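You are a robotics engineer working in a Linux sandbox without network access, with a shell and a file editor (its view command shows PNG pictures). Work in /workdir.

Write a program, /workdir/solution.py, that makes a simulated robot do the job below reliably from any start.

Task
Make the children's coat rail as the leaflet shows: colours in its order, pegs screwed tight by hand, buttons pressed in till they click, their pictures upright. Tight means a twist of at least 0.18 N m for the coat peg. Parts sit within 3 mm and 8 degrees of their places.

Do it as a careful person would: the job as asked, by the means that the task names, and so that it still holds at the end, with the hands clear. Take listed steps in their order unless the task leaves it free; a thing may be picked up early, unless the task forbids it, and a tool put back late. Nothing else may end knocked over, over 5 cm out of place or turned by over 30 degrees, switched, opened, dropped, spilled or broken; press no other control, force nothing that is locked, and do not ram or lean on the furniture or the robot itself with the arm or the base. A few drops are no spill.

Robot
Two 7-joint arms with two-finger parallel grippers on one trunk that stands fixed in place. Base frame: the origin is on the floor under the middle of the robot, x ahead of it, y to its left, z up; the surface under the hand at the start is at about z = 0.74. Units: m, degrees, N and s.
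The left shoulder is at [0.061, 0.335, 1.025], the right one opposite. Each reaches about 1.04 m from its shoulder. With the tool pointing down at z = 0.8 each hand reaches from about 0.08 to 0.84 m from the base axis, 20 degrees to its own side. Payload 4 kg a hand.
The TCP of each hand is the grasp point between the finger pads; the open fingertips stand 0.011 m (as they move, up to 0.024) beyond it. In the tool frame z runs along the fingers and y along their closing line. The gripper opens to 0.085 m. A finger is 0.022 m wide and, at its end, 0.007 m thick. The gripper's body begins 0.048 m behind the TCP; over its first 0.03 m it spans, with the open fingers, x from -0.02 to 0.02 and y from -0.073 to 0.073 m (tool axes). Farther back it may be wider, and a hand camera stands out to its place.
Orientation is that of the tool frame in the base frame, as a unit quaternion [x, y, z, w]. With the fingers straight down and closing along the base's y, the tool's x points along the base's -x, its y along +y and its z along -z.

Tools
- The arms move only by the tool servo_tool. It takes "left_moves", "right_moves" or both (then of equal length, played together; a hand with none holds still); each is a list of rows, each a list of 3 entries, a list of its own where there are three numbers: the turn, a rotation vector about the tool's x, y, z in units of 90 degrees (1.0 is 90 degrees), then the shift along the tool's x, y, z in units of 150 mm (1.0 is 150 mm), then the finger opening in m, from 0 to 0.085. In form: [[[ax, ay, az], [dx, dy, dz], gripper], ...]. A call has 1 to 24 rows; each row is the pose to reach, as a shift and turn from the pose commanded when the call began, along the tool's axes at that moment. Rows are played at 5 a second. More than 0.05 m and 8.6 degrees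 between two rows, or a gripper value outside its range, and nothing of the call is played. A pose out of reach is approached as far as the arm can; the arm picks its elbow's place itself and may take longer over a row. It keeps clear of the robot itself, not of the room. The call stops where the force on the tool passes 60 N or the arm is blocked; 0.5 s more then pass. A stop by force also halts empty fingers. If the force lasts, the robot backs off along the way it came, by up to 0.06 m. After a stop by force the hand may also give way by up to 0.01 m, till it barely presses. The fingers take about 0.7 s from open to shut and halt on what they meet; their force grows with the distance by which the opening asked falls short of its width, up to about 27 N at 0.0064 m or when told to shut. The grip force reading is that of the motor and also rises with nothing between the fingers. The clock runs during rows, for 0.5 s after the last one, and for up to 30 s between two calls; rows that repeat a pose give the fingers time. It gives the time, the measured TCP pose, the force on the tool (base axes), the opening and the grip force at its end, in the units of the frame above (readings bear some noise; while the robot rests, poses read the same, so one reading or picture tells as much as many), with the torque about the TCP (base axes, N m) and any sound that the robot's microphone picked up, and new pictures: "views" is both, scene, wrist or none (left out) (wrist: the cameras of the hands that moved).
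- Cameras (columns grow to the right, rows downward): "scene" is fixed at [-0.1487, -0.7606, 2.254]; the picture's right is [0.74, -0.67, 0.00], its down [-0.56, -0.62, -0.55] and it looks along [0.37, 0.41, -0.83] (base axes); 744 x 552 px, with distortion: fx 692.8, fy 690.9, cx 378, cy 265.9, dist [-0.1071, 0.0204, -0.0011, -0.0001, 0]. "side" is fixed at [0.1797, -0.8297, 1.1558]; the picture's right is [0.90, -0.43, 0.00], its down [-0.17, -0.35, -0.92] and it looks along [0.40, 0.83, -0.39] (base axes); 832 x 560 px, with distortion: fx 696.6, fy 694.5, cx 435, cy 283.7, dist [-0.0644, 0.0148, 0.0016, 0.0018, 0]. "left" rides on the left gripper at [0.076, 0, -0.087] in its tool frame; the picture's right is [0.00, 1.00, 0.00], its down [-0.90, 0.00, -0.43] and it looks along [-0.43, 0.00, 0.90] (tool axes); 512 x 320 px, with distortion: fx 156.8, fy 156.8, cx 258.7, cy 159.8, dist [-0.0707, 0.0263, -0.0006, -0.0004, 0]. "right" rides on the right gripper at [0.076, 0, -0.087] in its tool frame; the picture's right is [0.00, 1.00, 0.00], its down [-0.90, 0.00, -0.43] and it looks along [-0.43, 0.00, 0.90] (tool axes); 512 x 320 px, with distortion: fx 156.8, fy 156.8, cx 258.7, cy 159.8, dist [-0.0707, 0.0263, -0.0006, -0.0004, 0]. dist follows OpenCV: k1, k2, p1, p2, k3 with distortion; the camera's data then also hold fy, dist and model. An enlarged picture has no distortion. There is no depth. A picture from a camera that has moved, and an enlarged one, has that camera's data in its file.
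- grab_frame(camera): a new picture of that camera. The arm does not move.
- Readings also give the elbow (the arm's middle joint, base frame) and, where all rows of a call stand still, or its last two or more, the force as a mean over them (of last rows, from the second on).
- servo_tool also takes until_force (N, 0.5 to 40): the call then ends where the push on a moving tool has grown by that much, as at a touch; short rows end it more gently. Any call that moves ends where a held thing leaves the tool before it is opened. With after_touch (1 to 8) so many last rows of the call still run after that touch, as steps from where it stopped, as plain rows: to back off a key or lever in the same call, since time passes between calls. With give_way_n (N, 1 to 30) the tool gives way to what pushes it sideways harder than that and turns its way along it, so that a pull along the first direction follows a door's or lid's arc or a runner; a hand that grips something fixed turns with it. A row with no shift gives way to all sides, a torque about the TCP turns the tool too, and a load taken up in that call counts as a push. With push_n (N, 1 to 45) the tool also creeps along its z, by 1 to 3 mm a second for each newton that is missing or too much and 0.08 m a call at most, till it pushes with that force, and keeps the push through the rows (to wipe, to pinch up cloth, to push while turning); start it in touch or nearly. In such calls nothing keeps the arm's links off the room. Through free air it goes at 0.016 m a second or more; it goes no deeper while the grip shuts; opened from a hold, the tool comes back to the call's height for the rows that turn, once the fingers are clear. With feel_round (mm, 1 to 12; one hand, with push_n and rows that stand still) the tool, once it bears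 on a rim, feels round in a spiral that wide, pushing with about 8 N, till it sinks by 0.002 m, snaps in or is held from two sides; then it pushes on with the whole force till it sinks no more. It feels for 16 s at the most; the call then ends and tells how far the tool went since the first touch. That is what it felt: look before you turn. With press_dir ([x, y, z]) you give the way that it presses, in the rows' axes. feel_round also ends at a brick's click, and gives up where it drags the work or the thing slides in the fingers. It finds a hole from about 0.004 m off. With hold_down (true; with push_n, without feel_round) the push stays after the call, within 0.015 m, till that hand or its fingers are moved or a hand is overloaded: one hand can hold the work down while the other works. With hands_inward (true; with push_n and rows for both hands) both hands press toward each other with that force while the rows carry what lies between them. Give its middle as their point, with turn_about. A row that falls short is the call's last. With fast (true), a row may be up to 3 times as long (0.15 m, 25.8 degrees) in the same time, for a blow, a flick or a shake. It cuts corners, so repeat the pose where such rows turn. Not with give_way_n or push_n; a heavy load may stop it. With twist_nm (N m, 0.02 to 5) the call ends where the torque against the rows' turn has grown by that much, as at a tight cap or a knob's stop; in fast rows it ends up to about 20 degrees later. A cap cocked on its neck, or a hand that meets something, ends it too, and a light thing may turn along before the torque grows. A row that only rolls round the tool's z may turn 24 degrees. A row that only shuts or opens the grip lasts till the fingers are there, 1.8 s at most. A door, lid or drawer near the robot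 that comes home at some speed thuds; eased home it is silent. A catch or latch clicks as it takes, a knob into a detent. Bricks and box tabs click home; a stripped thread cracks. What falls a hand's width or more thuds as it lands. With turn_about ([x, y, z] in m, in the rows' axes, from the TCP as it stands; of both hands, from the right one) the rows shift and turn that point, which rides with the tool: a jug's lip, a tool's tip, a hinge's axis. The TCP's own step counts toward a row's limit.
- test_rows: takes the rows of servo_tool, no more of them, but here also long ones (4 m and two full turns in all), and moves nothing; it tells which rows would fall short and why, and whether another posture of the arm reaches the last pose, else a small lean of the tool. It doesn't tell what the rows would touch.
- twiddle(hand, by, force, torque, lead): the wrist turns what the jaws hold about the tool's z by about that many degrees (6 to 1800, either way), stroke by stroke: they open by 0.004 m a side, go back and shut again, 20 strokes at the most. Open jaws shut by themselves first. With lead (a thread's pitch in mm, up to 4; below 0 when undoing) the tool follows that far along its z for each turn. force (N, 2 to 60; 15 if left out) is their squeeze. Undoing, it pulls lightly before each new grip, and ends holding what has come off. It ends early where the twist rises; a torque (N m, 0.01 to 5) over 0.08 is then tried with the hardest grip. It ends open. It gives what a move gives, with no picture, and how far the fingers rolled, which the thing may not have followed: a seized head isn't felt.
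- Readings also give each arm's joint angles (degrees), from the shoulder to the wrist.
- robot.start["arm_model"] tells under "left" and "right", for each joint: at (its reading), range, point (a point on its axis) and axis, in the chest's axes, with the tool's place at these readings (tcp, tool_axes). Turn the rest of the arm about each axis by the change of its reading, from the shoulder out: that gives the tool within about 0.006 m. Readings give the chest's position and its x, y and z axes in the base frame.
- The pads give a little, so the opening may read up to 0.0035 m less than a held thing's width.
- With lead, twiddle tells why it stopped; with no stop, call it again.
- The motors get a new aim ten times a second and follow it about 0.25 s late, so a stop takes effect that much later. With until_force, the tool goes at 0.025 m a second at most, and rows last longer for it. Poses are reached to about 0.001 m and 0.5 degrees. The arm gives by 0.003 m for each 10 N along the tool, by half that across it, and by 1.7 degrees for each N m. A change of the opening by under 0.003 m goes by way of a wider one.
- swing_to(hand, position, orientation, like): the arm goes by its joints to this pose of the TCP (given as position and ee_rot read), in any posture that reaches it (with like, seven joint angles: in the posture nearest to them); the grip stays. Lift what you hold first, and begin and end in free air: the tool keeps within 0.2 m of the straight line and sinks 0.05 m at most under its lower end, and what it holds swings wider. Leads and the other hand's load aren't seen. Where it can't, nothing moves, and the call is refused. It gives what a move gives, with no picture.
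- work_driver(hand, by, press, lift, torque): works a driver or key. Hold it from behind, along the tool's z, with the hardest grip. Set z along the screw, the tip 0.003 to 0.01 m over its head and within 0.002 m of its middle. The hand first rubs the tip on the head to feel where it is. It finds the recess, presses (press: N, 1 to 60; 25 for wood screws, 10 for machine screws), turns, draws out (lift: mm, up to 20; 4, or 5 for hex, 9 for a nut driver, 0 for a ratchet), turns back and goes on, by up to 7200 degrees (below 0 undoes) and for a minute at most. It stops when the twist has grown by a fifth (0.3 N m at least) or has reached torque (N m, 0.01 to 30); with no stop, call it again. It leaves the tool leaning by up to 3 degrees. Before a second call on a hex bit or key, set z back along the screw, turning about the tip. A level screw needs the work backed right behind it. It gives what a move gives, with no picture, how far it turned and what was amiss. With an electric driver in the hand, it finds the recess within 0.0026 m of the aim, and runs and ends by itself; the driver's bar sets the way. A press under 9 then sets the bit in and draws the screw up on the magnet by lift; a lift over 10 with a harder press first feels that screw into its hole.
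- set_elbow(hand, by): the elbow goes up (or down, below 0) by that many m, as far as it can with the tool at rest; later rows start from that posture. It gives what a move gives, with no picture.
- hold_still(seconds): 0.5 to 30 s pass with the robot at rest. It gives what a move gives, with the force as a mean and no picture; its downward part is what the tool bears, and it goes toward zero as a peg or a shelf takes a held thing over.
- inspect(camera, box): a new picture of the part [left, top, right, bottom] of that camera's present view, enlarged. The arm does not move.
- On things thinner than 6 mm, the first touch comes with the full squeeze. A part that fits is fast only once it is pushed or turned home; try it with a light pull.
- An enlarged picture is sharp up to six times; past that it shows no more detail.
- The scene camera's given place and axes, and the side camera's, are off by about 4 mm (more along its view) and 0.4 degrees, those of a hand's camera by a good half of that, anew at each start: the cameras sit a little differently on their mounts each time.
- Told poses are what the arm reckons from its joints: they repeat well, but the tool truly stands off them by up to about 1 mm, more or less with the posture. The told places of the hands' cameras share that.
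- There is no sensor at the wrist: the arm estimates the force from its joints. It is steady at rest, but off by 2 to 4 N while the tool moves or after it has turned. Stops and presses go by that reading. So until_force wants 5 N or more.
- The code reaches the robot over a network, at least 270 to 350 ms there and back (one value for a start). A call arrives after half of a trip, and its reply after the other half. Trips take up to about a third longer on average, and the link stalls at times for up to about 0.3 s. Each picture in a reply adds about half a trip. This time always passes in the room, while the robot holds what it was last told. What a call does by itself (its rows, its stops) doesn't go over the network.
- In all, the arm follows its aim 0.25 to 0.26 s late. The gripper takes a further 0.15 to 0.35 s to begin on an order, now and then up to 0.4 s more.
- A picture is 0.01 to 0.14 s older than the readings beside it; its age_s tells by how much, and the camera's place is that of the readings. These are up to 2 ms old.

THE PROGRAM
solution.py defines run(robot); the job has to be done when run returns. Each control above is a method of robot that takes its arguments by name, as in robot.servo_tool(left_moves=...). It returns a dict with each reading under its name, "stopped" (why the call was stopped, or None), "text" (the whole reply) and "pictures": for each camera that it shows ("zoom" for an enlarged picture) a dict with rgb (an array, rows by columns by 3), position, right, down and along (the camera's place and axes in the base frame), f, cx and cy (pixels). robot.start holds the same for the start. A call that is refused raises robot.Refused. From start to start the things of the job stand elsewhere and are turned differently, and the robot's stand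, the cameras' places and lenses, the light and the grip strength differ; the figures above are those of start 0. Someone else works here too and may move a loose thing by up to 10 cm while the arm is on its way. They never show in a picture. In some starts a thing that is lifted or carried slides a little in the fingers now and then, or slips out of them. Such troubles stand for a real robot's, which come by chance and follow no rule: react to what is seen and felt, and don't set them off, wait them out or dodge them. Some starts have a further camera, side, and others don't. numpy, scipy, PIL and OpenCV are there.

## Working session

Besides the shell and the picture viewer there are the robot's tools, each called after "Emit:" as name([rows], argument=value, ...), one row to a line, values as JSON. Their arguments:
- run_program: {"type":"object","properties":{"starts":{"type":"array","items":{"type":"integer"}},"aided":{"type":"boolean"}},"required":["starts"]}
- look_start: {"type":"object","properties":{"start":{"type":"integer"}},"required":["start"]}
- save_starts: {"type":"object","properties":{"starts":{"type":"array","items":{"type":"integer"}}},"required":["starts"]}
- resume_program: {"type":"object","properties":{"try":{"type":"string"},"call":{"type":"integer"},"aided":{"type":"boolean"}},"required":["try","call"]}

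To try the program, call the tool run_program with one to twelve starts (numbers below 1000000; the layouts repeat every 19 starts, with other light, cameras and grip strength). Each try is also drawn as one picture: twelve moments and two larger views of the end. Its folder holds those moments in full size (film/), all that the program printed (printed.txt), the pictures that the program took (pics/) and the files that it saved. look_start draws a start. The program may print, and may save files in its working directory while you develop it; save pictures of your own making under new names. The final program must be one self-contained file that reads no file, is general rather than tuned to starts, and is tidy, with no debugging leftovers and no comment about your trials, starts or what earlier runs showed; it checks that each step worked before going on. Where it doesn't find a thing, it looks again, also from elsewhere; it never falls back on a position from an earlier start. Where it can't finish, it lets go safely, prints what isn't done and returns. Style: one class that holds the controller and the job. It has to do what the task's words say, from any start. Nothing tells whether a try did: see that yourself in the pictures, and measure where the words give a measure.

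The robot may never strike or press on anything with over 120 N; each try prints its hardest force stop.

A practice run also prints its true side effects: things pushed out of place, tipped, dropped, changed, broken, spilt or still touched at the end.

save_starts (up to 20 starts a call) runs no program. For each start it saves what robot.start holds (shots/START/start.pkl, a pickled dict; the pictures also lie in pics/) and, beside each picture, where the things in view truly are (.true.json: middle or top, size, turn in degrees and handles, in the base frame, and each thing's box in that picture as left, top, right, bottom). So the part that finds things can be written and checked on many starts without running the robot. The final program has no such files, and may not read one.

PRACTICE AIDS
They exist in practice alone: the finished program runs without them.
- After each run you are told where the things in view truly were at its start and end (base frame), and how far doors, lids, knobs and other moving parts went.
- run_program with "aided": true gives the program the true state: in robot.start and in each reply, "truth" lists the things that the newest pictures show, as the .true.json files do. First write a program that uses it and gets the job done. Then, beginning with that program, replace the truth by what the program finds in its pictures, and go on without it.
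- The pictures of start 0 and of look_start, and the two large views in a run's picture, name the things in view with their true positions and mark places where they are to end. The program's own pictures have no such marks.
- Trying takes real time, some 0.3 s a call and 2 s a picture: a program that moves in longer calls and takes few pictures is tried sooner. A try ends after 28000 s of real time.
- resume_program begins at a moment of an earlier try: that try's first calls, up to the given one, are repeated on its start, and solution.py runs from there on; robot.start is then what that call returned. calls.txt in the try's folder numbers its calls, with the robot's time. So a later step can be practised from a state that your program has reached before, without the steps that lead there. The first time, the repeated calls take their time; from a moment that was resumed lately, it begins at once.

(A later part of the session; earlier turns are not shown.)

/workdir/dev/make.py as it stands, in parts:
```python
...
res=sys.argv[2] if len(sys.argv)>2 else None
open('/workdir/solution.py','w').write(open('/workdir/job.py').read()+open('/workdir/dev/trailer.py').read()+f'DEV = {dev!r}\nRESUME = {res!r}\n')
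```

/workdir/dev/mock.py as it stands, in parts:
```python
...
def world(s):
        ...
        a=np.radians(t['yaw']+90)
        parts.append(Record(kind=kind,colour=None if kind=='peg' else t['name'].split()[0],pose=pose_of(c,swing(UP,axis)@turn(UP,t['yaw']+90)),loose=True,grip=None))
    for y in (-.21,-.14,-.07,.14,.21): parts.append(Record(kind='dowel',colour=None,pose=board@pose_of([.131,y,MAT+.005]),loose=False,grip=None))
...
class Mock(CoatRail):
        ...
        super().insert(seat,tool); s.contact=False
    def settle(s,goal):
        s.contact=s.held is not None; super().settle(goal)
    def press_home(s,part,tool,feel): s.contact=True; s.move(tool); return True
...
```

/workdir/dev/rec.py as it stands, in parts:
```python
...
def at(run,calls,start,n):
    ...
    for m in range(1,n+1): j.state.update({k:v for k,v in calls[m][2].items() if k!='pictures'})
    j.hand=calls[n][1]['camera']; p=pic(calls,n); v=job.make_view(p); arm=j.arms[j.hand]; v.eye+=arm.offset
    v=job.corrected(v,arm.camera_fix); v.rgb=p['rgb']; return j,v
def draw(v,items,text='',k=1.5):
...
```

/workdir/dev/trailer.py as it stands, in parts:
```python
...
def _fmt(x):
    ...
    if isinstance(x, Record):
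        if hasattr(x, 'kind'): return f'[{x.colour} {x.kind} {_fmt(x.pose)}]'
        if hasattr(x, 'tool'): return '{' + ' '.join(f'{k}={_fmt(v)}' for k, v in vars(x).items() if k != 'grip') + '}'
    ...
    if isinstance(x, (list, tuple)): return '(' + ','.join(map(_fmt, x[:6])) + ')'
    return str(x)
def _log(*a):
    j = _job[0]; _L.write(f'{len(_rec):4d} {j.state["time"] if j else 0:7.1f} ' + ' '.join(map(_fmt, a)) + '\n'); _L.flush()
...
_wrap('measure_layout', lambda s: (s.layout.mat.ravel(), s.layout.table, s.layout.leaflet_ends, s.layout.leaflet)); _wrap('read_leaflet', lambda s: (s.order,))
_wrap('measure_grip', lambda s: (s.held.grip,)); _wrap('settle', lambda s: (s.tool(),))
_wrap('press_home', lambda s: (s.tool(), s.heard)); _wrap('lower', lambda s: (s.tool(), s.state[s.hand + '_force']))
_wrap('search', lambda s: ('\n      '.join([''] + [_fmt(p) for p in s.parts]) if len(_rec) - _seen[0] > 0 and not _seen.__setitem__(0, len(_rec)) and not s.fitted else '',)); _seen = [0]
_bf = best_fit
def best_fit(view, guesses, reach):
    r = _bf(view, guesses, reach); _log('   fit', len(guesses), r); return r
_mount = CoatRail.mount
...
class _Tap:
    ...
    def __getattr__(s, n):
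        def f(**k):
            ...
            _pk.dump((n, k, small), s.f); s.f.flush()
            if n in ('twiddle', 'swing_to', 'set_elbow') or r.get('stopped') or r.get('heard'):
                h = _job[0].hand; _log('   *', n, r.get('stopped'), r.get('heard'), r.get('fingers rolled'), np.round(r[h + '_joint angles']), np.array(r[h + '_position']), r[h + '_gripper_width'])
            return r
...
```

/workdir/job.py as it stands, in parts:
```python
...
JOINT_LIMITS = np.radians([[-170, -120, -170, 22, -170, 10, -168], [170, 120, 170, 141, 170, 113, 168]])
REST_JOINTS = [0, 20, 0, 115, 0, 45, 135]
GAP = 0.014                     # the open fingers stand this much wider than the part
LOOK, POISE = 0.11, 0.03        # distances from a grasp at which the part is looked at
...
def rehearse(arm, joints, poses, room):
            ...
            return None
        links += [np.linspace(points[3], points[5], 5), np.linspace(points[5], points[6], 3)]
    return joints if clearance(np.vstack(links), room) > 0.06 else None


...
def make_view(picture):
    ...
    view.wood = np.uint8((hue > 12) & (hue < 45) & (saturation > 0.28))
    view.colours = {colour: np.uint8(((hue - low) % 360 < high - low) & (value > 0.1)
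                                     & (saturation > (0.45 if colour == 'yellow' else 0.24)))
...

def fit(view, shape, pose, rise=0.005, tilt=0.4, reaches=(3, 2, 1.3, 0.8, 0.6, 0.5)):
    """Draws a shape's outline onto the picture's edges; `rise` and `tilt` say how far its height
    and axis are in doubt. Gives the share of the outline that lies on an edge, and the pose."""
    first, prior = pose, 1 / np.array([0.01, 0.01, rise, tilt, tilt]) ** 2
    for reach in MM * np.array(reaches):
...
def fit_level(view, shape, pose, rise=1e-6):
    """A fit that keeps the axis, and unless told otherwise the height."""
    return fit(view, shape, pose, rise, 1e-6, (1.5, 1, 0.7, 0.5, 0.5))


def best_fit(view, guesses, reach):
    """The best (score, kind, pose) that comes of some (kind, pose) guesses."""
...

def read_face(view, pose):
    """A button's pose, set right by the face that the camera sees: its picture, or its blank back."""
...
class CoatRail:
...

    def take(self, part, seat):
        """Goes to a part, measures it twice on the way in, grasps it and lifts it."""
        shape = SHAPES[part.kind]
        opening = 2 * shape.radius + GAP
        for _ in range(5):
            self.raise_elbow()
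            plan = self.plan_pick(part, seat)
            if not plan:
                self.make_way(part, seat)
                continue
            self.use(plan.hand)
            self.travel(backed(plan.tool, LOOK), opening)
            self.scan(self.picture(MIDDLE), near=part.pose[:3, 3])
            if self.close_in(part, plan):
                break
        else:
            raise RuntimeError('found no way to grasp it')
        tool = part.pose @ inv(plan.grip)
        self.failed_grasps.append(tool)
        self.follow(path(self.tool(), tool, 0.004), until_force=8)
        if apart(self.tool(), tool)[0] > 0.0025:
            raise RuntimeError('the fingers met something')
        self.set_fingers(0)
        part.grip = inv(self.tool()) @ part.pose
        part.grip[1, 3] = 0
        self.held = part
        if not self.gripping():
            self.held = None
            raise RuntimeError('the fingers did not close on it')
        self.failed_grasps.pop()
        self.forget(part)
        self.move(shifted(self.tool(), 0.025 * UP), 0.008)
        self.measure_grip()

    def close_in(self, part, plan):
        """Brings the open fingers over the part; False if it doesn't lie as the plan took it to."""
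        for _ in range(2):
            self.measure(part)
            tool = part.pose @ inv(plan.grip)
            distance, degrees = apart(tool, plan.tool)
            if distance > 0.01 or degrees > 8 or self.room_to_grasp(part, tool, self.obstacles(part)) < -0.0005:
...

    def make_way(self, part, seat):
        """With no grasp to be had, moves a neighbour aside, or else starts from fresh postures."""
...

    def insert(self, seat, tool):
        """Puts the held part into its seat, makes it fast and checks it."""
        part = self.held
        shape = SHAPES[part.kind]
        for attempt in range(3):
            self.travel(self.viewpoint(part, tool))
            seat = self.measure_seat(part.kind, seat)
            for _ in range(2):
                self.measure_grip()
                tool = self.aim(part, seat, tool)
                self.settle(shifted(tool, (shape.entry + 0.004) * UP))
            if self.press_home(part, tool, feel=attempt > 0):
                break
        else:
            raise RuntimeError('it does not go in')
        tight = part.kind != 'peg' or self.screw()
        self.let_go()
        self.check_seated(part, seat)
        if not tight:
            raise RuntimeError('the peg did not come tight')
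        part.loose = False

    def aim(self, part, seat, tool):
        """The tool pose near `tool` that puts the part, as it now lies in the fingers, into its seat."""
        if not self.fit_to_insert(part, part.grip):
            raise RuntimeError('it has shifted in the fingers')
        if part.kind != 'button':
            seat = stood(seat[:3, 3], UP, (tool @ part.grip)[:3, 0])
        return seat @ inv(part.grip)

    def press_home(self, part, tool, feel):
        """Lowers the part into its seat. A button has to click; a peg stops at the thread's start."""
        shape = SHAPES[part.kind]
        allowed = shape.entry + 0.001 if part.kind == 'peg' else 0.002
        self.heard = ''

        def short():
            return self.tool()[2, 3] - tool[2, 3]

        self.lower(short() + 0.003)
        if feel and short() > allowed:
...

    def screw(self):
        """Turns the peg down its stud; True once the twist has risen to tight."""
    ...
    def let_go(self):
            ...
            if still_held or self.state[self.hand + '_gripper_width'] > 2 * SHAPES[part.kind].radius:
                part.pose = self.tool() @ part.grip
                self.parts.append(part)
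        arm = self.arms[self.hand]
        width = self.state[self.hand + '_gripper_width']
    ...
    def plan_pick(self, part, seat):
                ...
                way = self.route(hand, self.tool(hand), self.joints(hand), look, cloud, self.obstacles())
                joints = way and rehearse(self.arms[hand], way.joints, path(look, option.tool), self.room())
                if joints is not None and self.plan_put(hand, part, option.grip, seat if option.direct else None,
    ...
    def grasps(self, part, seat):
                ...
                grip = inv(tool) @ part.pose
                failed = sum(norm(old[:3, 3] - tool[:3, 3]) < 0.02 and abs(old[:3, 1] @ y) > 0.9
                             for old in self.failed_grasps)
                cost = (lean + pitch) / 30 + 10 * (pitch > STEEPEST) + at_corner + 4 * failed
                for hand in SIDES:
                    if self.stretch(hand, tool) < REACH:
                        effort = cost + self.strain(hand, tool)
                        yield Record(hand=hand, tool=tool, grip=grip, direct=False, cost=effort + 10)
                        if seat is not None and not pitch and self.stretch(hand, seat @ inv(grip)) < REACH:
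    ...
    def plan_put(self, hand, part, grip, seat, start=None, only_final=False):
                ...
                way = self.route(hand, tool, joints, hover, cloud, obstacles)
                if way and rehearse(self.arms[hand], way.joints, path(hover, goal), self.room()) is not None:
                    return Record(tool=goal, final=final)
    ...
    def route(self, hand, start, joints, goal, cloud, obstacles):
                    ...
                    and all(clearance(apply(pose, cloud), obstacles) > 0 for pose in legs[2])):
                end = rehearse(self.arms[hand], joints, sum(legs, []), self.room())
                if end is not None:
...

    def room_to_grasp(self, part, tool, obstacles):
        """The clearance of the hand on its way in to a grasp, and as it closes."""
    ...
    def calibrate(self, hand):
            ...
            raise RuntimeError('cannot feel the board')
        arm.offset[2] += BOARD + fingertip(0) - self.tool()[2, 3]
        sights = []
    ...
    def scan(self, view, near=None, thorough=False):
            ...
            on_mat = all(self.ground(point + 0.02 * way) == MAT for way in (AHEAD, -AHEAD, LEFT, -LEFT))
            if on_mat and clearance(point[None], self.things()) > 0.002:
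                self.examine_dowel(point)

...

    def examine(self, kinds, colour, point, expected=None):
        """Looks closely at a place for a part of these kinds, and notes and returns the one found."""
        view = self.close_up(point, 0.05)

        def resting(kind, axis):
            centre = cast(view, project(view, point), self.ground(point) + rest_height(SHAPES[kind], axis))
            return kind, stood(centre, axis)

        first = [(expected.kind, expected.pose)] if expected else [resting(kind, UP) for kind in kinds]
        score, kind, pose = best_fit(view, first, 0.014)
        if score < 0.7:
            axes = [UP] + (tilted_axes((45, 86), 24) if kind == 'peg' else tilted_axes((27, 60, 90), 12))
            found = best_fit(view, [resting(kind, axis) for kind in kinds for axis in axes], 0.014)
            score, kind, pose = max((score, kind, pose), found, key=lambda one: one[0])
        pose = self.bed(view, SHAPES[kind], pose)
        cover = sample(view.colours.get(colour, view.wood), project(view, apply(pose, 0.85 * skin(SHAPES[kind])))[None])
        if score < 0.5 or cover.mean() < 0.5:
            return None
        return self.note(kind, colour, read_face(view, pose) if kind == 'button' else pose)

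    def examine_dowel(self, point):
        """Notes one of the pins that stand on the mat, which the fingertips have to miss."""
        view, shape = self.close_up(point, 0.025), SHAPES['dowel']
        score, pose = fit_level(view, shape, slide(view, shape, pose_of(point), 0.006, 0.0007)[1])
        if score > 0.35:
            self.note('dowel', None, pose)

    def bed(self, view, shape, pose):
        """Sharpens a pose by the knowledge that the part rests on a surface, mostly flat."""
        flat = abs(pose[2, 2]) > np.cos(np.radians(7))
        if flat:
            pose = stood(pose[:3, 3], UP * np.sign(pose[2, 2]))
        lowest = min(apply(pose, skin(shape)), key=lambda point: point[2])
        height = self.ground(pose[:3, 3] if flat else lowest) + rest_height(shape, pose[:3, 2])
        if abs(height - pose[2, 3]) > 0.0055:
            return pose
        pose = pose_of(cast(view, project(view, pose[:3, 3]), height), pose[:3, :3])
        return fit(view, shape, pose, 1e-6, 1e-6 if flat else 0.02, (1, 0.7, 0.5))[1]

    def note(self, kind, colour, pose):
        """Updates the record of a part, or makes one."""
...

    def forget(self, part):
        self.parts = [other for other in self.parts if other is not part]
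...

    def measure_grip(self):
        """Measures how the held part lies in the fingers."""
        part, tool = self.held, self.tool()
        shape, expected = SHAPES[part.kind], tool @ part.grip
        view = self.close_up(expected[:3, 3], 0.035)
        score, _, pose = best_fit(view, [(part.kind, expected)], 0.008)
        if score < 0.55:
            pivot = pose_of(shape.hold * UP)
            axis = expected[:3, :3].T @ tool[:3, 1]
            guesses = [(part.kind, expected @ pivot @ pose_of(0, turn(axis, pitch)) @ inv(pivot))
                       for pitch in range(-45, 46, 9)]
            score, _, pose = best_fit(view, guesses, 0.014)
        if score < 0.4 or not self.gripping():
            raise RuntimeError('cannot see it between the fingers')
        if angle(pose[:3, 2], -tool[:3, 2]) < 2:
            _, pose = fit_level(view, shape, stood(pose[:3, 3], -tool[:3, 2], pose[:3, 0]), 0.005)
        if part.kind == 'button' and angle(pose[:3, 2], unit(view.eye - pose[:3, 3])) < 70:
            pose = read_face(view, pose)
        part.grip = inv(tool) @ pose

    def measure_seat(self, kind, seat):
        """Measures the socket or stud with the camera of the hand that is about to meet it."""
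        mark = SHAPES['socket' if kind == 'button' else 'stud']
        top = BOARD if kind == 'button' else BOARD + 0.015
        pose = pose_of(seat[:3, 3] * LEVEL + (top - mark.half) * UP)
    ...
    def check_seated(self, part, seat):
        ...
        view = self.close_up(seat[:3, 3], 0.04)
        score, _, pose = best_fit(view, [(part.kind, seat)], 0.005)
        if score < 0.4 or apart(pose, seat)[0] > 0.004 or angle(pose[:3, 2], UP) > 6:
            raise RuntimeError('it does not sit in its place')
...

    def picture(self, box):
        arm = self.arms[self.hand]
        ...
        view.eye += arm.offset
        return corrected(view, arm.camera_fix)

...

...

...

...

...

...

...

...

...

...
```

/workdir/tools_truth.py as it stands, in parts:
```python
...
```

View /tmp/a.png

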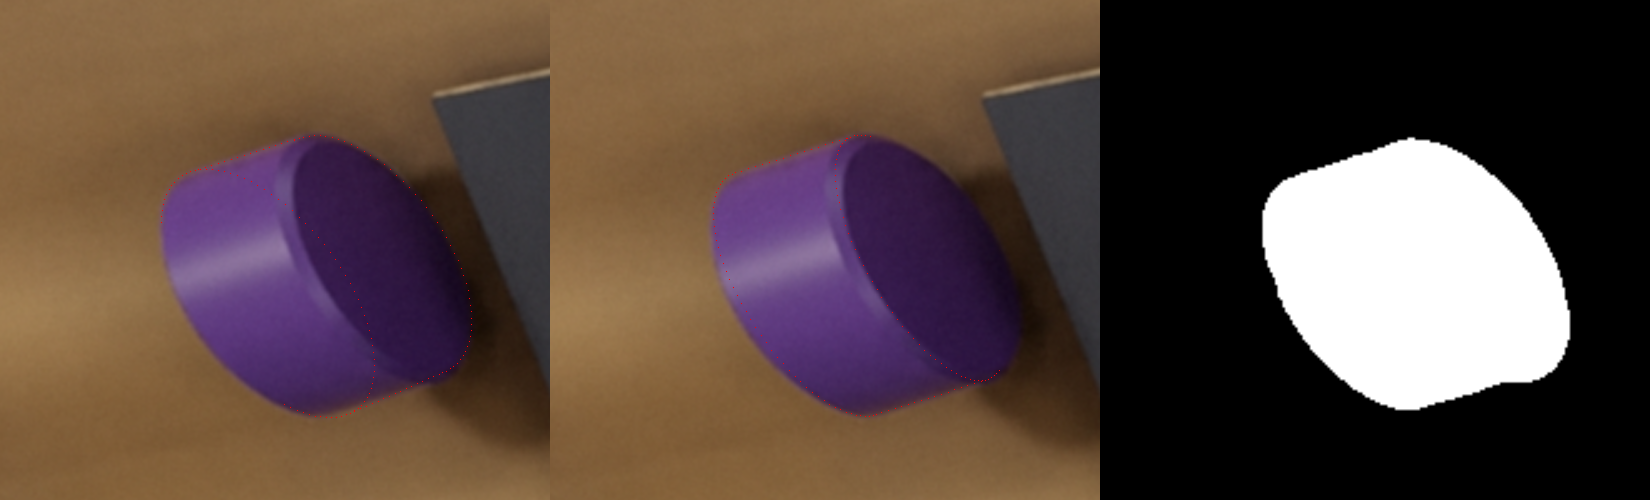

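```bash
cd /workdir && cp job.py dev/job_v1.py && python3 - <<'E'
s=open('job.py').read()
def rep(a,b,n=1):
    global s
    assert s.count(a)>=1,a
    assert n==0 or s.count(a)==n,(s.count(a),a)
    s=s.replace(a,b)
def between(a,b,new):
    global s
    i=s.index(a); j=s.index(b,i); s=s[:i]+new+s[j:]

rep('''REST_JOINTS = [0, 20, 0, 115, 0, 45, 135]
''','''REST, REST_JOINTS = np.array([0.32, 0.39, TABLE + 0.24]), [0, 20, 0, 115, 0, 45, 135]
CAMERA = np.array([[0, -0.9027, -0.4303, 0.0757],       # a hand's camera in the tool frame
                   [1, 0, 0, 0], [0, -0.4303, 0.9027, -0.0874], [0, 0, 0, 1]])
''')

# --- fitting
rep('''def fit(view, shape, pose, rise=0.005, tilt=0.4, reaches''','''def fit(view, shape, pose, rise=0.005, tilt=(0.4, 0.4), reaches''')
rep('''    and axis are in doubt. Gives''','''    and its tilts about x and y are in doubt. Gives''')
rep("np.array([0.01, 0.01, rise, tilt, tilt]) ** 2","np.array([0.01, 0.01, rise, *tilt]) ** 2")
rep("return fit(view, shape, pose, rise, 1e-6, (1.5, 1, 0.7, 0.5, 0.5))","return fit(view, shape, pose, rise, (1e-6, 1e-6), (1.5, 1, 0.7, 0.5, 0.5))")
between("def best_fit(view","def read_face",'''def best_fits(view, guesses, reach, **doubts):
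    """The fits that come of the likeliest of some (kind, pose) guesses, the best first."""
    slid = sorted(((*slide(view, SHAPES[kind], pose, reach), kind) for kind, pose in guesses), key=lambda s: -s[0])
    fits = [(*fit(view, SHAPES[kind], pose, **doubts), kind) for _, pose, kind in slid[:10]]
    return sorted((Record(score=score, pose=pose, kind=kind) for score, pose, kind in fits), key=lambda f: -f.score)


def lies_flat(pose):
    return abs(pose[2, 2]) > np.cos(np.radians(7))


''')

# --- job
between("    def take(self, part, seat):","    def make_way(",'''    def take(self, part, seat):
        """Goes to a part, measures it twice on the way in, grasps it and lifts it."""
        for _ in range(6):
            self.study(part)
            self.raise_elbow()
            plan = self.plan_pick(part, seat)
            if not plan:
                self.make_way(part, seat)
                continue
            self.failed_grasps.append(plan)
            if self.close_in(part, plan):
                break
            self.failed_grasps.pop()
        else:
            raise RuntimeError('found no way to grasp it')
        tool = part.pose @ inv(plan.grip)
        self.approach(backed(tool, POISE - 0.004), tool, step=0.004)
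        if apart(self.tool(), tool)[0] > 0.003:
            raise RuntimeError('the fingers met something')
        self.set_fingers(0)
        part.grip = inv(self.tool()) @ part.pose
        part.grip[1, 3] = 0
        self.held = part
        if not self.gripping():
            self.held = None
            raise RuntimeError('the fingers did not close on it')
        self.failed_grasps.pop()
        self.forget(part)
        self.move(shifted(self.tool(), 0.025 * UP), 0.008)
        self.measure_grip()

    def close_in(self, part, plan):
        """Brings the open fingers over the part; False if it doesn't lie as the plan took it to."""
        def as_planned():
            self.measure(part)
            tool = part.pose @ inv(plan.grip)
            distance, degrees = apart(tool, plan.tool)
            return distance < 0.01 and degrees < 8 and self.room_to_grasp(part, tool, self.obstacles(part)) > -0.0005

        self.use(plan.hand)
        self.travel(backed(plan.tool, LOOK), 2 * SHAPES[part.kind].radius + GAP)
        self.scan(self.picture(MIDDLE), near=part.pose[:3, 3])
        if not as_planned():
            return False
        self.move(backed(part.pose @ inv(plan.grip), POISE))
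        return as_planned()

''')
between("    def insert(self, seat, tool):","    def screw(self",'''    def insert(self, seat, tool):
        """Puts the held part into its seat, makes it fast and checks it."""
        part = self.held
        for attempt in range(3):
            self.travel(self.viewpoint(part, tool))
            seat = self.measure_seat(part.kind, seat)
            tool = self.line_up(part, seat, tool)
            if self.press_home(part, tool, feel=attempt > 0):
                break
        else:
            raise RuntimeError('it does not go in')
        tight = part.kind != 'peg' or self.screw()
        self.let_go()
        self.check_seated(part, seat)
        if not tight:
            raise RuntimeError('the peg did not come tight')
        part.loose = False

    def line_up(self, part, seat, tool):
        """Brings the part down to just over its seat, and gives the tool pose that puts it in."""
        entry = SHAPES[part.kind].entry
        for attempt in range(4):
            self.measure_grip()
            if not self.fit_to_insert(part, part.grip):
                raise RuntimeError('it has shifted in the fingers')
            if part.kind != 'button':
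                seat = stood(seat[:3, 3], UP, (tool @ part.grip)[:3, 0])
            tool = seat @ inv(part.grip)
            high, low = (shifted(tool, (entry + gap) * UP) for gap in (0.014, 0.004))
            distance, degrees = apart(self.tool(), low)
            if attempt == 3 or (distance < 0.0015 and degrees < 1):
                break
            # The last stretch is straight down, so that the joints' friction acts as it will in the seat.
            self.traverse(path(self.tool(), high, 0.015) + path(high, low, 0.004))
        return tool

    def press_home(self, part, tool, feel):
        """Lowers the part into its seat. A button has to click; a peg stops at the thread's start."""
        shape = SHAPES[part.kind]
        allowed = shape.entry + 0.001 if part.kind == 'peg' else 0.002
        self.heard = ''

        def short():
            return self.tool()[2, 3] - tool[2, 3]

        self.approach(shifted(tool, (shape.entry + 0.003) * UP), shifted(tool, -0.003 * UP))
        if feel and short() > allowed:
            self.push(10, feel_round=3)
        if part.kind != 'button':
            return short() < allowed
        if 'snap' not in self.heard and short() < shape.entry - 0.002:
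            self.push(15)
        return 'snap' in self.heard

''')
rep('''                part.pose = self.tool() @ part.grip
                self.parts.append(part)''','''                part.pose = self.tool() @ part.grip
                part.sightings, part.sure = [Record(way=-UP, score=1, pose=part.pose)], True
                self.parts.append(part)''')
rep('''                failed = sum(norm(old[:3, 3] - tool[:3, 3]) < 0.02 and abs(old[:3, 1] @ y) > 0.9
                             for old in self.failed_grasps)
                cost = (lean + pitch) / 30 + 10 * (pitch > STEEPEST) + at_corner + 4 * failed
                for hand in SIDES:
                    if self.stretch(hand, tool) < REACH:
                        effort = cost + self.strain(hand, tool)
''','''                failed = [old.hand for old in self.failed_grasps if norm(old.tool[:3, 3] - tool[:3, 3]) < 0.02
                          for _ in range(1 + 2 * (abs(old.tool[:3, 1] @ y) > 0.9))]
                cost = (lean + pitch) / 30 + 10 * (pitch > STEEPEST) + at_corner
                for hand in SIDES:
                    if self.stretch(hand, tool) < REACH:
                        effort = cost + self.strain(hand, tool) + 2 * failed.count(hand)
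''')
# --- the resting arm
rep("rehearse(self.arms[hand], way.joints, path(look, option.tool), self.room())","self.rehearsed(hand, way.joints, path(look, option.tool))")
rep("rehearse(self.arms[hand], way.joints, path(hover, goal), self.room())","self.rehearsed(hand, way.joints, path(hover, goal))")
rep("rehearse(self.arms[hand], joints, sum(legs, []), self.room())","self.rehearsed(hand, joints, sum(legs, []))")
rep('''    def room_to_grasp(self''','''    def rehearsed(self, hand, joints, poses):
        """The joint angles after these poses, if the arm keeps clear of the room and of the resting arm."""
        x, y, z = REST
        other = block(np.diag([1, -SIDES[hand], 1, 1]), (-1, x + 0.11), (y - 0.11, 1), (z - 0.04, 2))
        return rehearse(self.arms[hand], joints, poses, self.room() + [other])

    def room_to_grasp(self''')
rep("links += [np.linspace(points[3], points[5], 5), np.linspace(points[5], points[6], 3)]",
    "links += [np.linspace(points[3], points[5], 5), np.linspace(points[5], apply(tool, -0.12 * UP), 3)]")
rep("return pointing_down([0.36, 0.33 * SIDES[hand], TABLE + 0.24], 45 * SIDES[hand])","return pointing_down(REST * [1, SIDES[hand], 1], 45 * SIDES[hand])")

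# --- looking
rep('''            if on_mat and clearance(point[None], self.things()) > 0.002:
                self.examine_dowel(point)''','''            if on_mat and not any(norm(part.pose[:3, 3] - point) < SHAPES[part.kind].radius for part in self.parts):
                self.examine_dowel(point)''')
between("    def examine(self, kinds","    def forget(self",'''    def examine(self, kinds, colour, point, expected=None):
        """Looks closely at a place for a part of these kinds, and notes and returns the one found."""
        view = self.close_up(point, 0.05)

        def resting(kind, axis):
            centre = cast(view, project(view, point), self.ground(point) + rest_height(SHAPES[kind], axis))
            return kind, stood(centre, axis)

        first = [(expected.kind, expected.pose)] if expected else [resting(kind, UP) for kind in kinds]
        fits = best_fits(view, first, 0.014)
        if fits[0].score < 0.65 or not lies_flat(fits[0].pose):
            axes = [UP] + (tilted_axes((45, 86), 24) if 'peg' in kinds else tilted_axes((27, 60, 90), 12))
            fits += best_fits(view, [resting(kind, axis) for kind in kinds for axis in axes], 0.014)
        best = max(fits, key=lambda found: found.score)
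        body = project(view, apply(best.pose, 0.85 * skin(SHAPES[best.kind])))
        if best.score < 0.5 or sample(view.colours.get(colour, view.wood), body[None]).mean() < 0.5:
            return None
        part = self.record(best.kind, colour, best.pose)
        if part.loose:
            self.update(part, view, [found for found in fits if found.kind == part.kind])
        return part

    def examine_dowel(self, point):
        """Notes one of the pins that stand on the mat, which the fingertips have to miss."""
        view, shape = self.close_up(point, 0.025), SHAPES['dowel']
        score, pose = fit_level(view, shape, slide(view, shape, pose_of(point), 0.006, 0.0007)[1])
        top, around = (project(view, apply(pose, circle(radius, shape.half, 1)[0]))[None] for radius in (0.002, 0.006))
        if score > 0.35 and sample(view.wood, top).mean() > 0.7 and sample(view.bare, around).mean() > 0.55:
            self.record('dowel', None, pose).pose = pose

    def record(self, kind, colour, pose):
        """The record of a part, made if there is none yet."""
        for part in self.parts:
            if (part.kind, part.colour) == (kind, colour) and (colour or apart(part.pose, pose)[0] < 0.025):
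                return part
        self.parts.append(Record(kind=kind, colour=colour, pose=pose, loose=kind != 'dowel', grip=None,
                                 sightings=[], sure=False))
        return self.parts[-1]

    def update(self, part, view, fits):
        """Takes the fit that sights from other sides bear out: in one picture, a tilted part
        has the outline of its mirror image."""
        way = unit(view.eye - fits[0].pose[:3, 3])

        def support(found):
            return max([0] + [old.score for old in part.sightings if angle(old.way, way) > 15
                              and apart(old.pose, found.pose)[0] < 0.012
                              and abs(old.pose[:3, 2] @ found.pose[:3, 2]) > np.cos(np.radians(12))])

        best = max(fits, key=lambda found: found.score + 0.4 * support(found))
        part.sure = lies_flat(best.pose) or support(best) > 0.45
        part.sightings += [Record(way=way, score=found.score, pose=found.pose) for found in fits]
        pose = self.bed(view, SHAPES[part.kind], best.pose)
        if part.kind == 'button':
            part.pose = read_face(view, pose)
        else:
            part.pose = stood(pose[:3, 3], pose[:3, 2], part.pose[:3, 0])

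    def bed(self, view, shape, pose):
        """Sharpens a pose by the knowledge that the part rests on a surface, mostly flat."""
        flat = lies_flat(pose)
        if flat:
            pose = stood(pose[:3, 3], UP * np.sign(pose[2, 2]))
        lowest = min(apply(pose, skin(shape)), key=lambda point: point[2])
        height = self.ground(pose[:3, 3] if flat else lowest) + rest_height(shape, pose[:3, 2])
        if abs(height - pose[2, 3]) > 0.0055:
            return pose
        pose = pose_of(cast(view, project(view, pose[:3, 3]), height), pose[:3, :3])
        return fit(view, shape, pose, 1e-6, [1e-6 if flat else 0.02] * 2, (1, 0.7, 0.5))[1]

    def study(self, part):
        """Looks at a part from further sides while its pose is in doubt."""
        for back, aside in ((0.04, -0.08), (0.04, 0.08), (0.1, 0)):
            if not part.sure:
                self.use('left' if part.pose[1, 3] > 0 else 'right')
                over = part.pose[:3, 3] + [-back, aside, 0.11]
                if self.travel(pointing_down(over, 15 * SIDES[self.hand], 10), 0.085, optional=True):
                    self.measure(part)

''')
between("    def measure_grip(self):","    def measure_seat(",'''    def measure_grip(self):
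        """Measures how the held part lies in the fingers: between the pads it can only shift and pitch."""
        part = self.held
        shape = SHAPES[part.kind]
        view = self.close_up((self.tool() @ part.grip)[:3, 3], 0.035)
        tool, pivot = self.tool(), pose_of(shape.hold * UP)
        axis = unit(part.grip[:3, 2] * [1, 0, 1])
        expected = tool @ pose_of(part.grip[:3, 3], np.column_stack([np.cross(LEFT, axis), LEFT, axis]))
        for pitches, reach in (([0], 0.004), (range(-48, 49, 8), 0.014)):
            guesses = [(part.kind, expected @ pivot @ pose_of(0, turn(LEFT, pitch)) @ inv(pivot)) for pitch in pitches]
            best = best_fits(view, guesses, reach, tilt=(1e-6, 0.1))[0]
            if best.score > 0.55:
                break
        if best.score < 0.4 or not self.gripping():
            raise RuntimeError('cannot see it between the fingers')
        pose = best.pose
        if angle(pose[:3, 2], -tool[:3, 2]) < 2:
            _, pose = fit_level(view, shape, stood(pose[:3, 3], -tool[:3, 2]), 0.005)
        pose = stood(pose[:3, 3], pose[:3, 2], (tool @ part.grip)[:3, 0])
        if part.kind == 'button' and angle(pose[:3, 2], unit(view.eye - pose[:3, 3])) < 70:
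            pose = read_face(view, pose)
        part.grip = inv(tool) @ pose

''')
rep('''        score, _, pose = best_fit(view, [(part.kind, seat)], 0.005)
        if score < 0.4 or apart(pose, seat)[0] > 0.004 or angle(pose[:3, 2], UP) > 6:''','''        best = best_fits(view, [(part.kind, seat)], 0.005)[0]
        if best.score < 0.4 or apart(best.pose, seat)[0] > 0.004 or not lies_flat(best.pose):''')
rep('''    view.colours = {colour''','''    view.bare = np.uint8(saturation < 0.28)
    view.colours = {colour''')
between("    def picture(self, box):","    def in_sight",'''    def picture(self, box):
        """An enlarged view from the working hand. Its camera's place tells the tool's better than the readings do."""
        arm = self.arms[self.hand]
        view = make_view(self.call('inspect', camera=self.hand, box=box)['pictures']['zoom'])
        arm.misreading = (self.told_pose(self.hand) - pose_of(view.eye, view.axes.T) @ inv(CAMERA))[:3, 3]
        view.eye += arm.offset
        return corrected(view, arm.camera_fix)

    def whole_view(self):
        """The camera of the working hand as it stands now."""
        arm = self.arms[self.hand]
        camera = self.tool() @ CAMERA
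        return Record(eye=camera[:3, 3], axes=camera[:3, :3].T, f=arm.f, centre=arm.centre, size=arm.size)

''')
rep('''        camera = pose_of(picture['position'], np.transpose([picture['right'], picture['down'], picture['along']]))
''','')
rep('''                      camera=inv(self.told_pose(hand)) @ camera, f=picture['f'],
                      centre=np.array([picture['cx'], picture['cy']]), size=np.array(picture['rgb'].shape[1::-1]),
                      camera_fix=np.zeros(6), offset=np.zeros(3), opening=0.085)''','''                      f=picture['f'], centre=np.array([picture['cx'], picture['cy']]),
                      size=np.array(picture['rgb'].shape[1::-1]), camera_fix=np.zeros(6),
                      offset=np.zeros(3), misreading=np.zeros(3), opening=0.085)''')
rep('''        return shifted(self.told_pose(hand or self.hand), self.arms[hand or self.hand].offset)''','''        arm = self.arms[hand or self.hand]
        return shifted(self.told_pose(hand or self.hand), arm.offset - arm.misreading)''')
rep('''        arm.offset[2] += BOARD + fingertip(0)''','''        self.picture(MIDDLE)
        arm.offset[2] += BOARD + fingertip(0)''')
between("    def settle(self, goal):","    def travel(",'')
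between("    def lower(self, most):","    def push(",'''    def approach(self, *goals, step=0.002):
        """Goes gently through these poses until the hand or its load touches; True if it did."""
        poses = sum((path(start, goal, step) for start, goal in zip((self.tool(),) + goals, goals)), [])
        return bool(self.follow(poses, until_force=8))

    def lower(self, most):
        return self.approach(shifted(self.tool(), -most * UP))

''')
open('job.py','w').write(s)

t=open('dev/trailer.py').read()
t=t.replace("_wrap('settle', lambda s: (s.tool(),))","_wrap('line_up', lambda s: (s.tool(),)); _wrap('study')")
t=t.replace("_wrap('lower', lambda","_wrap('approach', lambda")
t=t.replace('''_bf = best_fit
def best_fit(view, guesses, reach):
    r = _bf(view, guesses, reach); _log('   fit', len(guesses), r); return r''','''_bf = best_fits
def best_fits(view, guesses, reach, **k):
    r = _bf(view, guesses, reach, **k); _log('   fit', len(guesses), r[0].score, r[0].kind, r[0].pose); return r''')
t=t.replace("if hasattr(x, 'kind'): return f'[{x.colour} {x.kind} {_fmt(x.pose)}]'","if hasattr(x, 'kind'): return f'[{x.colour} {x.kind} {_fmt(x.pose)}{\"\" if x.sure else \"?\"}]'")
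t=t.replace("    return str(x)\n","    return '' if callable(x) else str(x)[:60]\n")
t=t.replace("r.get('stopped'), r.get('heard')","(r.get('stopped') or '')[-50:], r.get('heard')").replace("or r.get('heard'):","or r.get('heard') or 'out of reach' in r['text']:")
open('dev/trailer.py','w').write(t)
m=open('dev/mock.py').read()
m=m.replace("loose=True,grip=None)","loose=True,grip=None,sure=True,sightings=[])").replace('''    def settle(s,goal):
        s.contact=s.held is not None; super().settle(goal)''','''    def line_up(s,*a):
        s.contact=True; return super().line_up(*a)''')
open('dev/mock.py','w').write(m)
r=open('dev/rec.py').read()
r=r.replace("arm=j.arms[j.hand]; v.eye+=arm.offset","arm=j.arms[j.hand]\n    arm.misreading=(j.told_pose(j.hand)-job.pose_of(v.eye,v.axes.T)@np.linalg.inv(job.CAMERA))[:3,3]; v.eye+=arm.offset")
open('dev/rec.py','w').write(r)
E
grep -n "_fmt(p) for p" dev/trailer.py | cut -c1-60; timeout 300 python3 dev/mock.py 4 9 0 16
```

```text
33:_wrap('search', lambda s: ('\n      '.join([''] + [_fmt(p
The rail is finished.
## 4 picks 19 calls 235 sim 1146 cpu 18
The rail is finished.
## 9 picks 18 calls 228 sim 1134 cpu 17
The rail is finished.
## 0 picks 21 calls 270 sim 1246 cpu 21
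The rail is finished.
## 16 picks 23 calls 288 sim 1295 cpu 23
```

```bash
cd /workdir && cat > /tmp/t.py <<'E'
import sys,re; sys.path.insert(0,'dev')
from rec import *; from job import *; import job
bf=job.best_fits; last=[0]
def f(*a,**k):
    r=bf(*a,**k); last[0]=r[0]; return r
job.best_fits=f
for run in ('010_start4','010_start0','010_start9'):
    s,c=load(run); kind=None; line=''
    for l in open(f'runs/{run}/log.txt'):
        if '=== MOUNT' in l: kind=l.split()[4]; grip=None; print(line) if line else 0; line=''
        if 'set_down' in l: grip=None; print(line); line=''
        if ' measure_grip ' in l and 'RAISED' not in l:
            n=int(l.split()[0]); j,v=at(run,c,s,n); sh=SHAPES[kind]
            if grip is None: grip=stood(np.array([0,0,fingertip(2*sh.radius)-sh.depth+sh.hold]),-UP)
            j.held=Record(kind=kind,grip=grip); j.close_up=lambda *a: v; j.measure_grip(); grip=j.held.grip
            raw=np.degrees(np.arcsin((inv(j.tool())@last[0].pose)[0,2]))
            line+=f"{n}{kind[0]} {last[0].score:.2f} {(grip[:3,3]*1000).round(1)} p{raw:.1f} b{bearing(grip[:3,0]):.0f} | "
    print(line)
E
python3 /tmp/t.py
```

```text
143b 0.82 [ 1.9 -0.1 23.7] p0.1 b-10 | 147b 0.85 [ 1.8 -0.2 23.7] p0.4 b-10 | 
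165b 0.87 [ 0.6  0.1 23.4] p0.0 b155 | 171b 0.88 [ 0.7  0.1 23.1] p0.2 b155 | 175b 0.87 [ 1.1  0.  22.7] p-0.4 b155 | 
199b 0.76 [ 1.8 -0.1 23.4] p0.0 b146 | 204b 0.80 [ 1.4 -0.2 23.8] p0.5 b147 | 208b 0.83 [ 1.7 -0.2 23.7] p-0.4 b146 | 218b 0.81 [ 1.5 -0.2 23.7] p0.4 b146 | 222b 0.83 [ 1.7 -0.2 23.7] p-0.5 b146 | 
245b 0.81 [ 1.4 -0.2 24.2] p0.2 b124 | 250b 0.86 [ 1.4 -0.2 24. ] p0.8 b125 | 254b 0.82 [ 1.6 -0.2 24. ] p-0.0 b124 | 
275b 0.79 [ 2.1 -0.2 23.3] p0.4 b57 | 280b 0.86 [ 2.2 -0.2 23.1] p0.6 b56 | 284b 0.79 [ 2.5 -0.1 22.8] p0.1 b56 | 
300b 0.84 [ 1.2 -0.2 23.8] p0.1 b151 | 305b 0.85 [ 1.  -0.3 24.1] p-0.1 b151 | 309b 0.81 [ 1.3 -0.2 23.8] p-0.4 b151 | 
332c 0.84 [ 0.7  0.1 17.9] p0.0 b-0 | 337c 0.78 [ 0.4  0.1 18.5] p-0.1 b-0 | 341c 0.82 [ 0.3  0.1 18.5] p0.3 b-0 | 
363c 0.87 [ 0.9  0.1 18.4] p1.6 b0 | 368c 0.80 [ 0.4  0.1 19. ] p0.4 b-0 | 372c 0.82 [ 0.6  0.1 18.9] p1.6 b-0 | 
393c 0.88 [-0.2  0.1 19.3] p0.2 b-0 | 398c 0.84 [-0.2  0.  19.2] p0.2 b-0 | 402c 0.82 [-0.3  0.  19.2] p0.5 b0 | 
422c 0.90 [ 7.2  0.1 20.3] p-12.1 b0 | 426c 0.80 [ 7.2  0.  20.9] p-11.9 b0 | 
445c 0.82 [ 2.2 -0.2 20. ] p0.8 b-0 | 450c 0.81 [ 2.1 -0.2 20.1] p-0.0 b-0 | 454c 0.81 [ 2.  -0.2 20.3] p0.1 b-0 | 

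140b 0.88 [-1.  -0.1 24. ] p-0.0 b-127 | 144b 0.89 [-1.2 -0.1 24.1] p0.6 b-127 | 
162b 0.90 [ 0.2 -0.  22.8] p1.0 b-67 | 167b 0.84 [ 0.4 -0.  22.7] p0.9 b-67 | 170b 0.81 [ 0.6 -0.  22.6] p0.1 b-67 | 
195b 0.88 [-1.4 -0.2 23.3] p1.3 b86 | 200b 0.90 [-1.4 -0.1 23.3] p1.0 b87 | 202b 0.65 [ 1.8 -1.4 19. ] p-4.2 b96 | 
227b 0.86 [-1.  -0.1 24.2] p0.5 b124 | 232b 0.84 [-1.1 -0.1 24.1] p1.2 b124 | 236b 0.81 [-0.7 -0.1 23.7] p0.3 b124 | 
257b 0.87 [ 0.8 -0.1 24.1] p0.3 b101 | 262b 0.70 [ 0.3 -0.  24.5] p-5.1 b98 | 266b 0.84 [ 1.1 -0.1 23.7] p-0.1 b101 | 

160b 0.90 [-1.6  0.2 23.9] p-0.2 b110 | 164b 0.92 [-1.6  0.3 23.8] p0.1 b110 | 
211b 0.76 [-0.7  0.3 23.1] p0.2 b-101 | 215b 0.78 [-1.4  0.4 23.8] p1.0 b-103 | 
233b 0.89 [-0.4 -0.  22.6] p0.1 b-56 | 238b 0.89 [-0.5 -0.1 22.9] p-0.0 b-56 | 242b 0.88 [-0.2 -0.1 22.6] p-0.4 b-55 | 
266b 0.88 [-1.4  0.2 23.8] p0.1 b124 | 271b 0.87 [-1.4  0.2 23.6] p0.7 b125 | 275b 0.83 [-1.2  0.2 23.6] p-0.2 b125 | 
296b 0.70 [-0.5  0.1 23.3] p-4.5 b117 | 301b 0.85 [-0.1  0.2 23.6] p0.3 b120 | 305b 0.85 [ 0.   0.2 23.6] p-0.6 b120 | 
326b 0.88 [-1.9  0.2 23.2] p0.4 b142 | 331b 0.89 [-1.9  0.2 23.2] p0.0 b141 | 335b 0.87 [-1.6  0.2 23. ] p-0.5 b141 | 
```

```bash
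cd /workdir && python3 dev/rec.py 010_start0 200 202 && cp /tmp/a.png /tmp/b.png && cat > /tmp/t.py <<'E'
import sys,re; sys.path.insert(0,'dev')
from rec import *; from job import *; import job
D={'button':[],'collar':[]}
for run in ('010_start4','010_start0','010_start9'):
    s,c=load(run); kind=None
    for l in open(f'runs/{run}/log.txt'):
        if '=== MOUNT' in l: kind=l.split()[4]
        if ' measure_grip ' in l and 'RAISED' not in l:
            n=int(l.split()[0])
            if (run,n) in (('010_start4',422),('010_start4',426),('010_start0',202)): continue
            j,v=at(run,c,s,n); sh=SHAPES[kind]; T=j.tool(); del v.colours
            p=T@stood(np.array([0,0,fingertip(2*sh.radius)-sh.depth+sh.hold]),-UP)
            p=fit_level(v,sh,slide(v,sh,p,.004,.0005)[1],.005)[1]; D[kind].append((v,T,p))
def ev(kind,prof,rings,hole=0):
    sh=turned_shape(prof,rings,hole); o=[]
    for v,T,p in D[kind]:
        sc,q=fit(v,sh,p,.005,(1e-6,.1)); sc2,q2=fit(v,sh,p,.005,(1e-6,.1),(1,.7,.5,.5)); o.append((sc,np.degrees(np.arcsin((inv(T)@q)[0,2])),sc2,np.degrees(np.arcsin((inv(T)@q2)[0,2])),(inv(T)@q2)[2,3]*1000))
    o=np.array(o); print(kind,prof,rings,hole,'wide: score %.3f min %.2f pitch %.1f sd %.1f | narrow %.3f min %.2f pitch %.1f sd %.1f z %.1f'%(o[:,0].mean(),o[:,0].min(),o[:,1].mean(),o[:,1].std(),o[:,2].mean(),o[:,2].min(),o[:,3].mean(),o[:,3].std(),o[:,4].mean()),flush=True)
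ev('button',[(15.3,0),(16,1.3),(16,17),(15,18)],[1,2])
for dr,dz in ((1,1),(1.2,1.2),(.8,.8),(1,1.5)):
    ev('button',[(16-dr,0),(16,dz),(16,18-dz),(16-dr,18)],[0,1,2,3])
ev('button',[(15,0),(16,1),(16,17),(15,18)],[0,3])
ev('collar',[(22,0),(22,6),(20.6,8.4)],[0,2],4.2)
ev('collar',[(22,0),(22,6),(20.6,8.4)],[0,1,2],4.2)
for p in ([(22,0),(22,6.5),(20.5,8)],[(22,0),(22,7),(21,8)],[(21,0),(22,1),(22,7),(21,8)],[(20.5,0),(22,1.5),(22,6.5),(20.5,8)]):
  for h in (4.2,4.6):
    ev('collar',p,list(range(len(p))),h)
E
python3 /tmp/t.py
```

```text
button [(15.3, 0), (16, 1.3), (16, 17), (15, 18)] [1, 2] 0 wide: score 0.846 min 0.70 pitch 0.1 sd 0.9 | narrow 0.850 min 0.77 pitch 0.2 sd 0.5 z 23.5
button [(15, 0), (16, 1), (16, 17), (15, 18)] [0, 1, 2, 3] 0 wide: score 0.837 min 0.76 pitch 0.4 sd 0.5 | narrow 0.836 min 0.76 pitch 0.3 sd 0.5 z 23.4
button [(14.8, 0), (16, 1.2), (16, 16.8), (14.8, 18)] [0, 1, 2, 3] 0 wide: score 0.800 min 0.74 pitch 0.4 sd 0.5 | narrow 0.800 min 0.74 pitch 0.4 sd 0.5 z 22.8
button [(15.2, 0), (16, 0.8), (16, 17.2), (15.2, 18)] [0, 1, 2, 3] 0 wide: score 0.805 min 0.73 pitch 0.3 sd 0.6 | narrow 0.804 min 0.73 pitch 0.3 sd 0.6 z 24.0
button [(15, 0), (16, 1.5), (16, 16.5), (15, 18)] [0, 1, 2, 3] 0 wide: score 0.830 min 0.75 pitch -0.5 sd 0.5 | narrow 0.829 min 0.75 pitch -0.5 sd 0.5 z 22.7
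button [(15, 0), (16, 1), (16, 17), (15, 18)] [0, 3] 0 wide: score 0.774 min 0.66 pitch 2.9 sd 2.5 | narrow 0.827 min 0.75 pitch 0.1 sd 0.6 z 23.4
collar [(22, 0), (22, 6), (20.6, 8.4)] [0, 2] 4.2 wide: score 0.826 min 0.79 pitch 0.5 sd 0.6 | narrow 0.827 min 0.79 pitch 0.3 sd 0.4 z 19.2
collar [(22, 0), (22, 6), (20.6, 8.4)] [0, 1, 2] 4.2 wide: score 0.747 min 0.71 pitch 0.7 sd 0.6 | narrow 0.751 min 0.72 pitch 0.3 sd 0.4 z 19.2
collar [(22, 0), (22, 6.5), (20.5, 8)] [0, 1, 2] 4.2 wide: score 0.742 min 0.71 pitch 0.4 sd 0.5 | narrow 0.746 min 0.72 pitch 0.2 sd 0.3 z 18.7
collar [(22, 0), (22, 6.5), (20.5, 8)] [0, 1, 2] 4.6 wide: score 0.733 min 0.71 pitch 0.3 sd 0.6 | narrow 0.741 min 0.71 pitch 0.0 sd 0.2 z 18.6
collar [(22, 0), (22, 7), (21, 8)] [0, 1, 2] 4.2 wide: score 0.714 min 0.63 pitch 0.4 sd 1.4 | narrow 0.724 min 0.68 pitch -0.0 sd 0.7 z 20.0
collar [(22, 0), (22, 7), (21, 8)] [0, 1, 2] 4.6 wide: score 0.709 min 0.65 pitch 0.4 sd 1.4 | narrow 0.715 min 0.67 pitch -0.0 sd 0.6 z 20.0
collar [(21, 0), (22, 1), (22, 7), (21, 8)] [0, 1, 2, 3] 4.2 wide: score 0.674 min 0.60 pitch 0.9 sd 1.4 | narrow 0.668 min 0.60 pitch 0.1 sd 0.8 z 19.6
collar [(21, 0), (22, 1), (22, 7), (21, 8)] [0, 1, 2, 3] 4.6 wide: score 0.669 min 0.61 pitch 0.9 sd 1.4 | narrow 0.661 min 0.60 pitch 0.1 sd 0.7 z 19.8
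collar [(20.5, 0), (22, 1.5), (22, 6.5), (20.5, 8)] [0, 1, 2, 3] 4.2 wide: score 0.712 min 0.66 pitch 1.0 sd 1.0 | narrow 0.709 min 0.64 pitch 0.4 sd 0.7 z 18.3
collar [(20.5, 0), (22, 1.5), (22, 6.5), (20.5, 8)] [0, 1, 2, 3] 4.6 wide: score 0.697 min 0.64 pitch 1.1 sd 1.4 | narrow 0.696 min 0.63 pitch 0.1 sd 0.7 z 18.2
```

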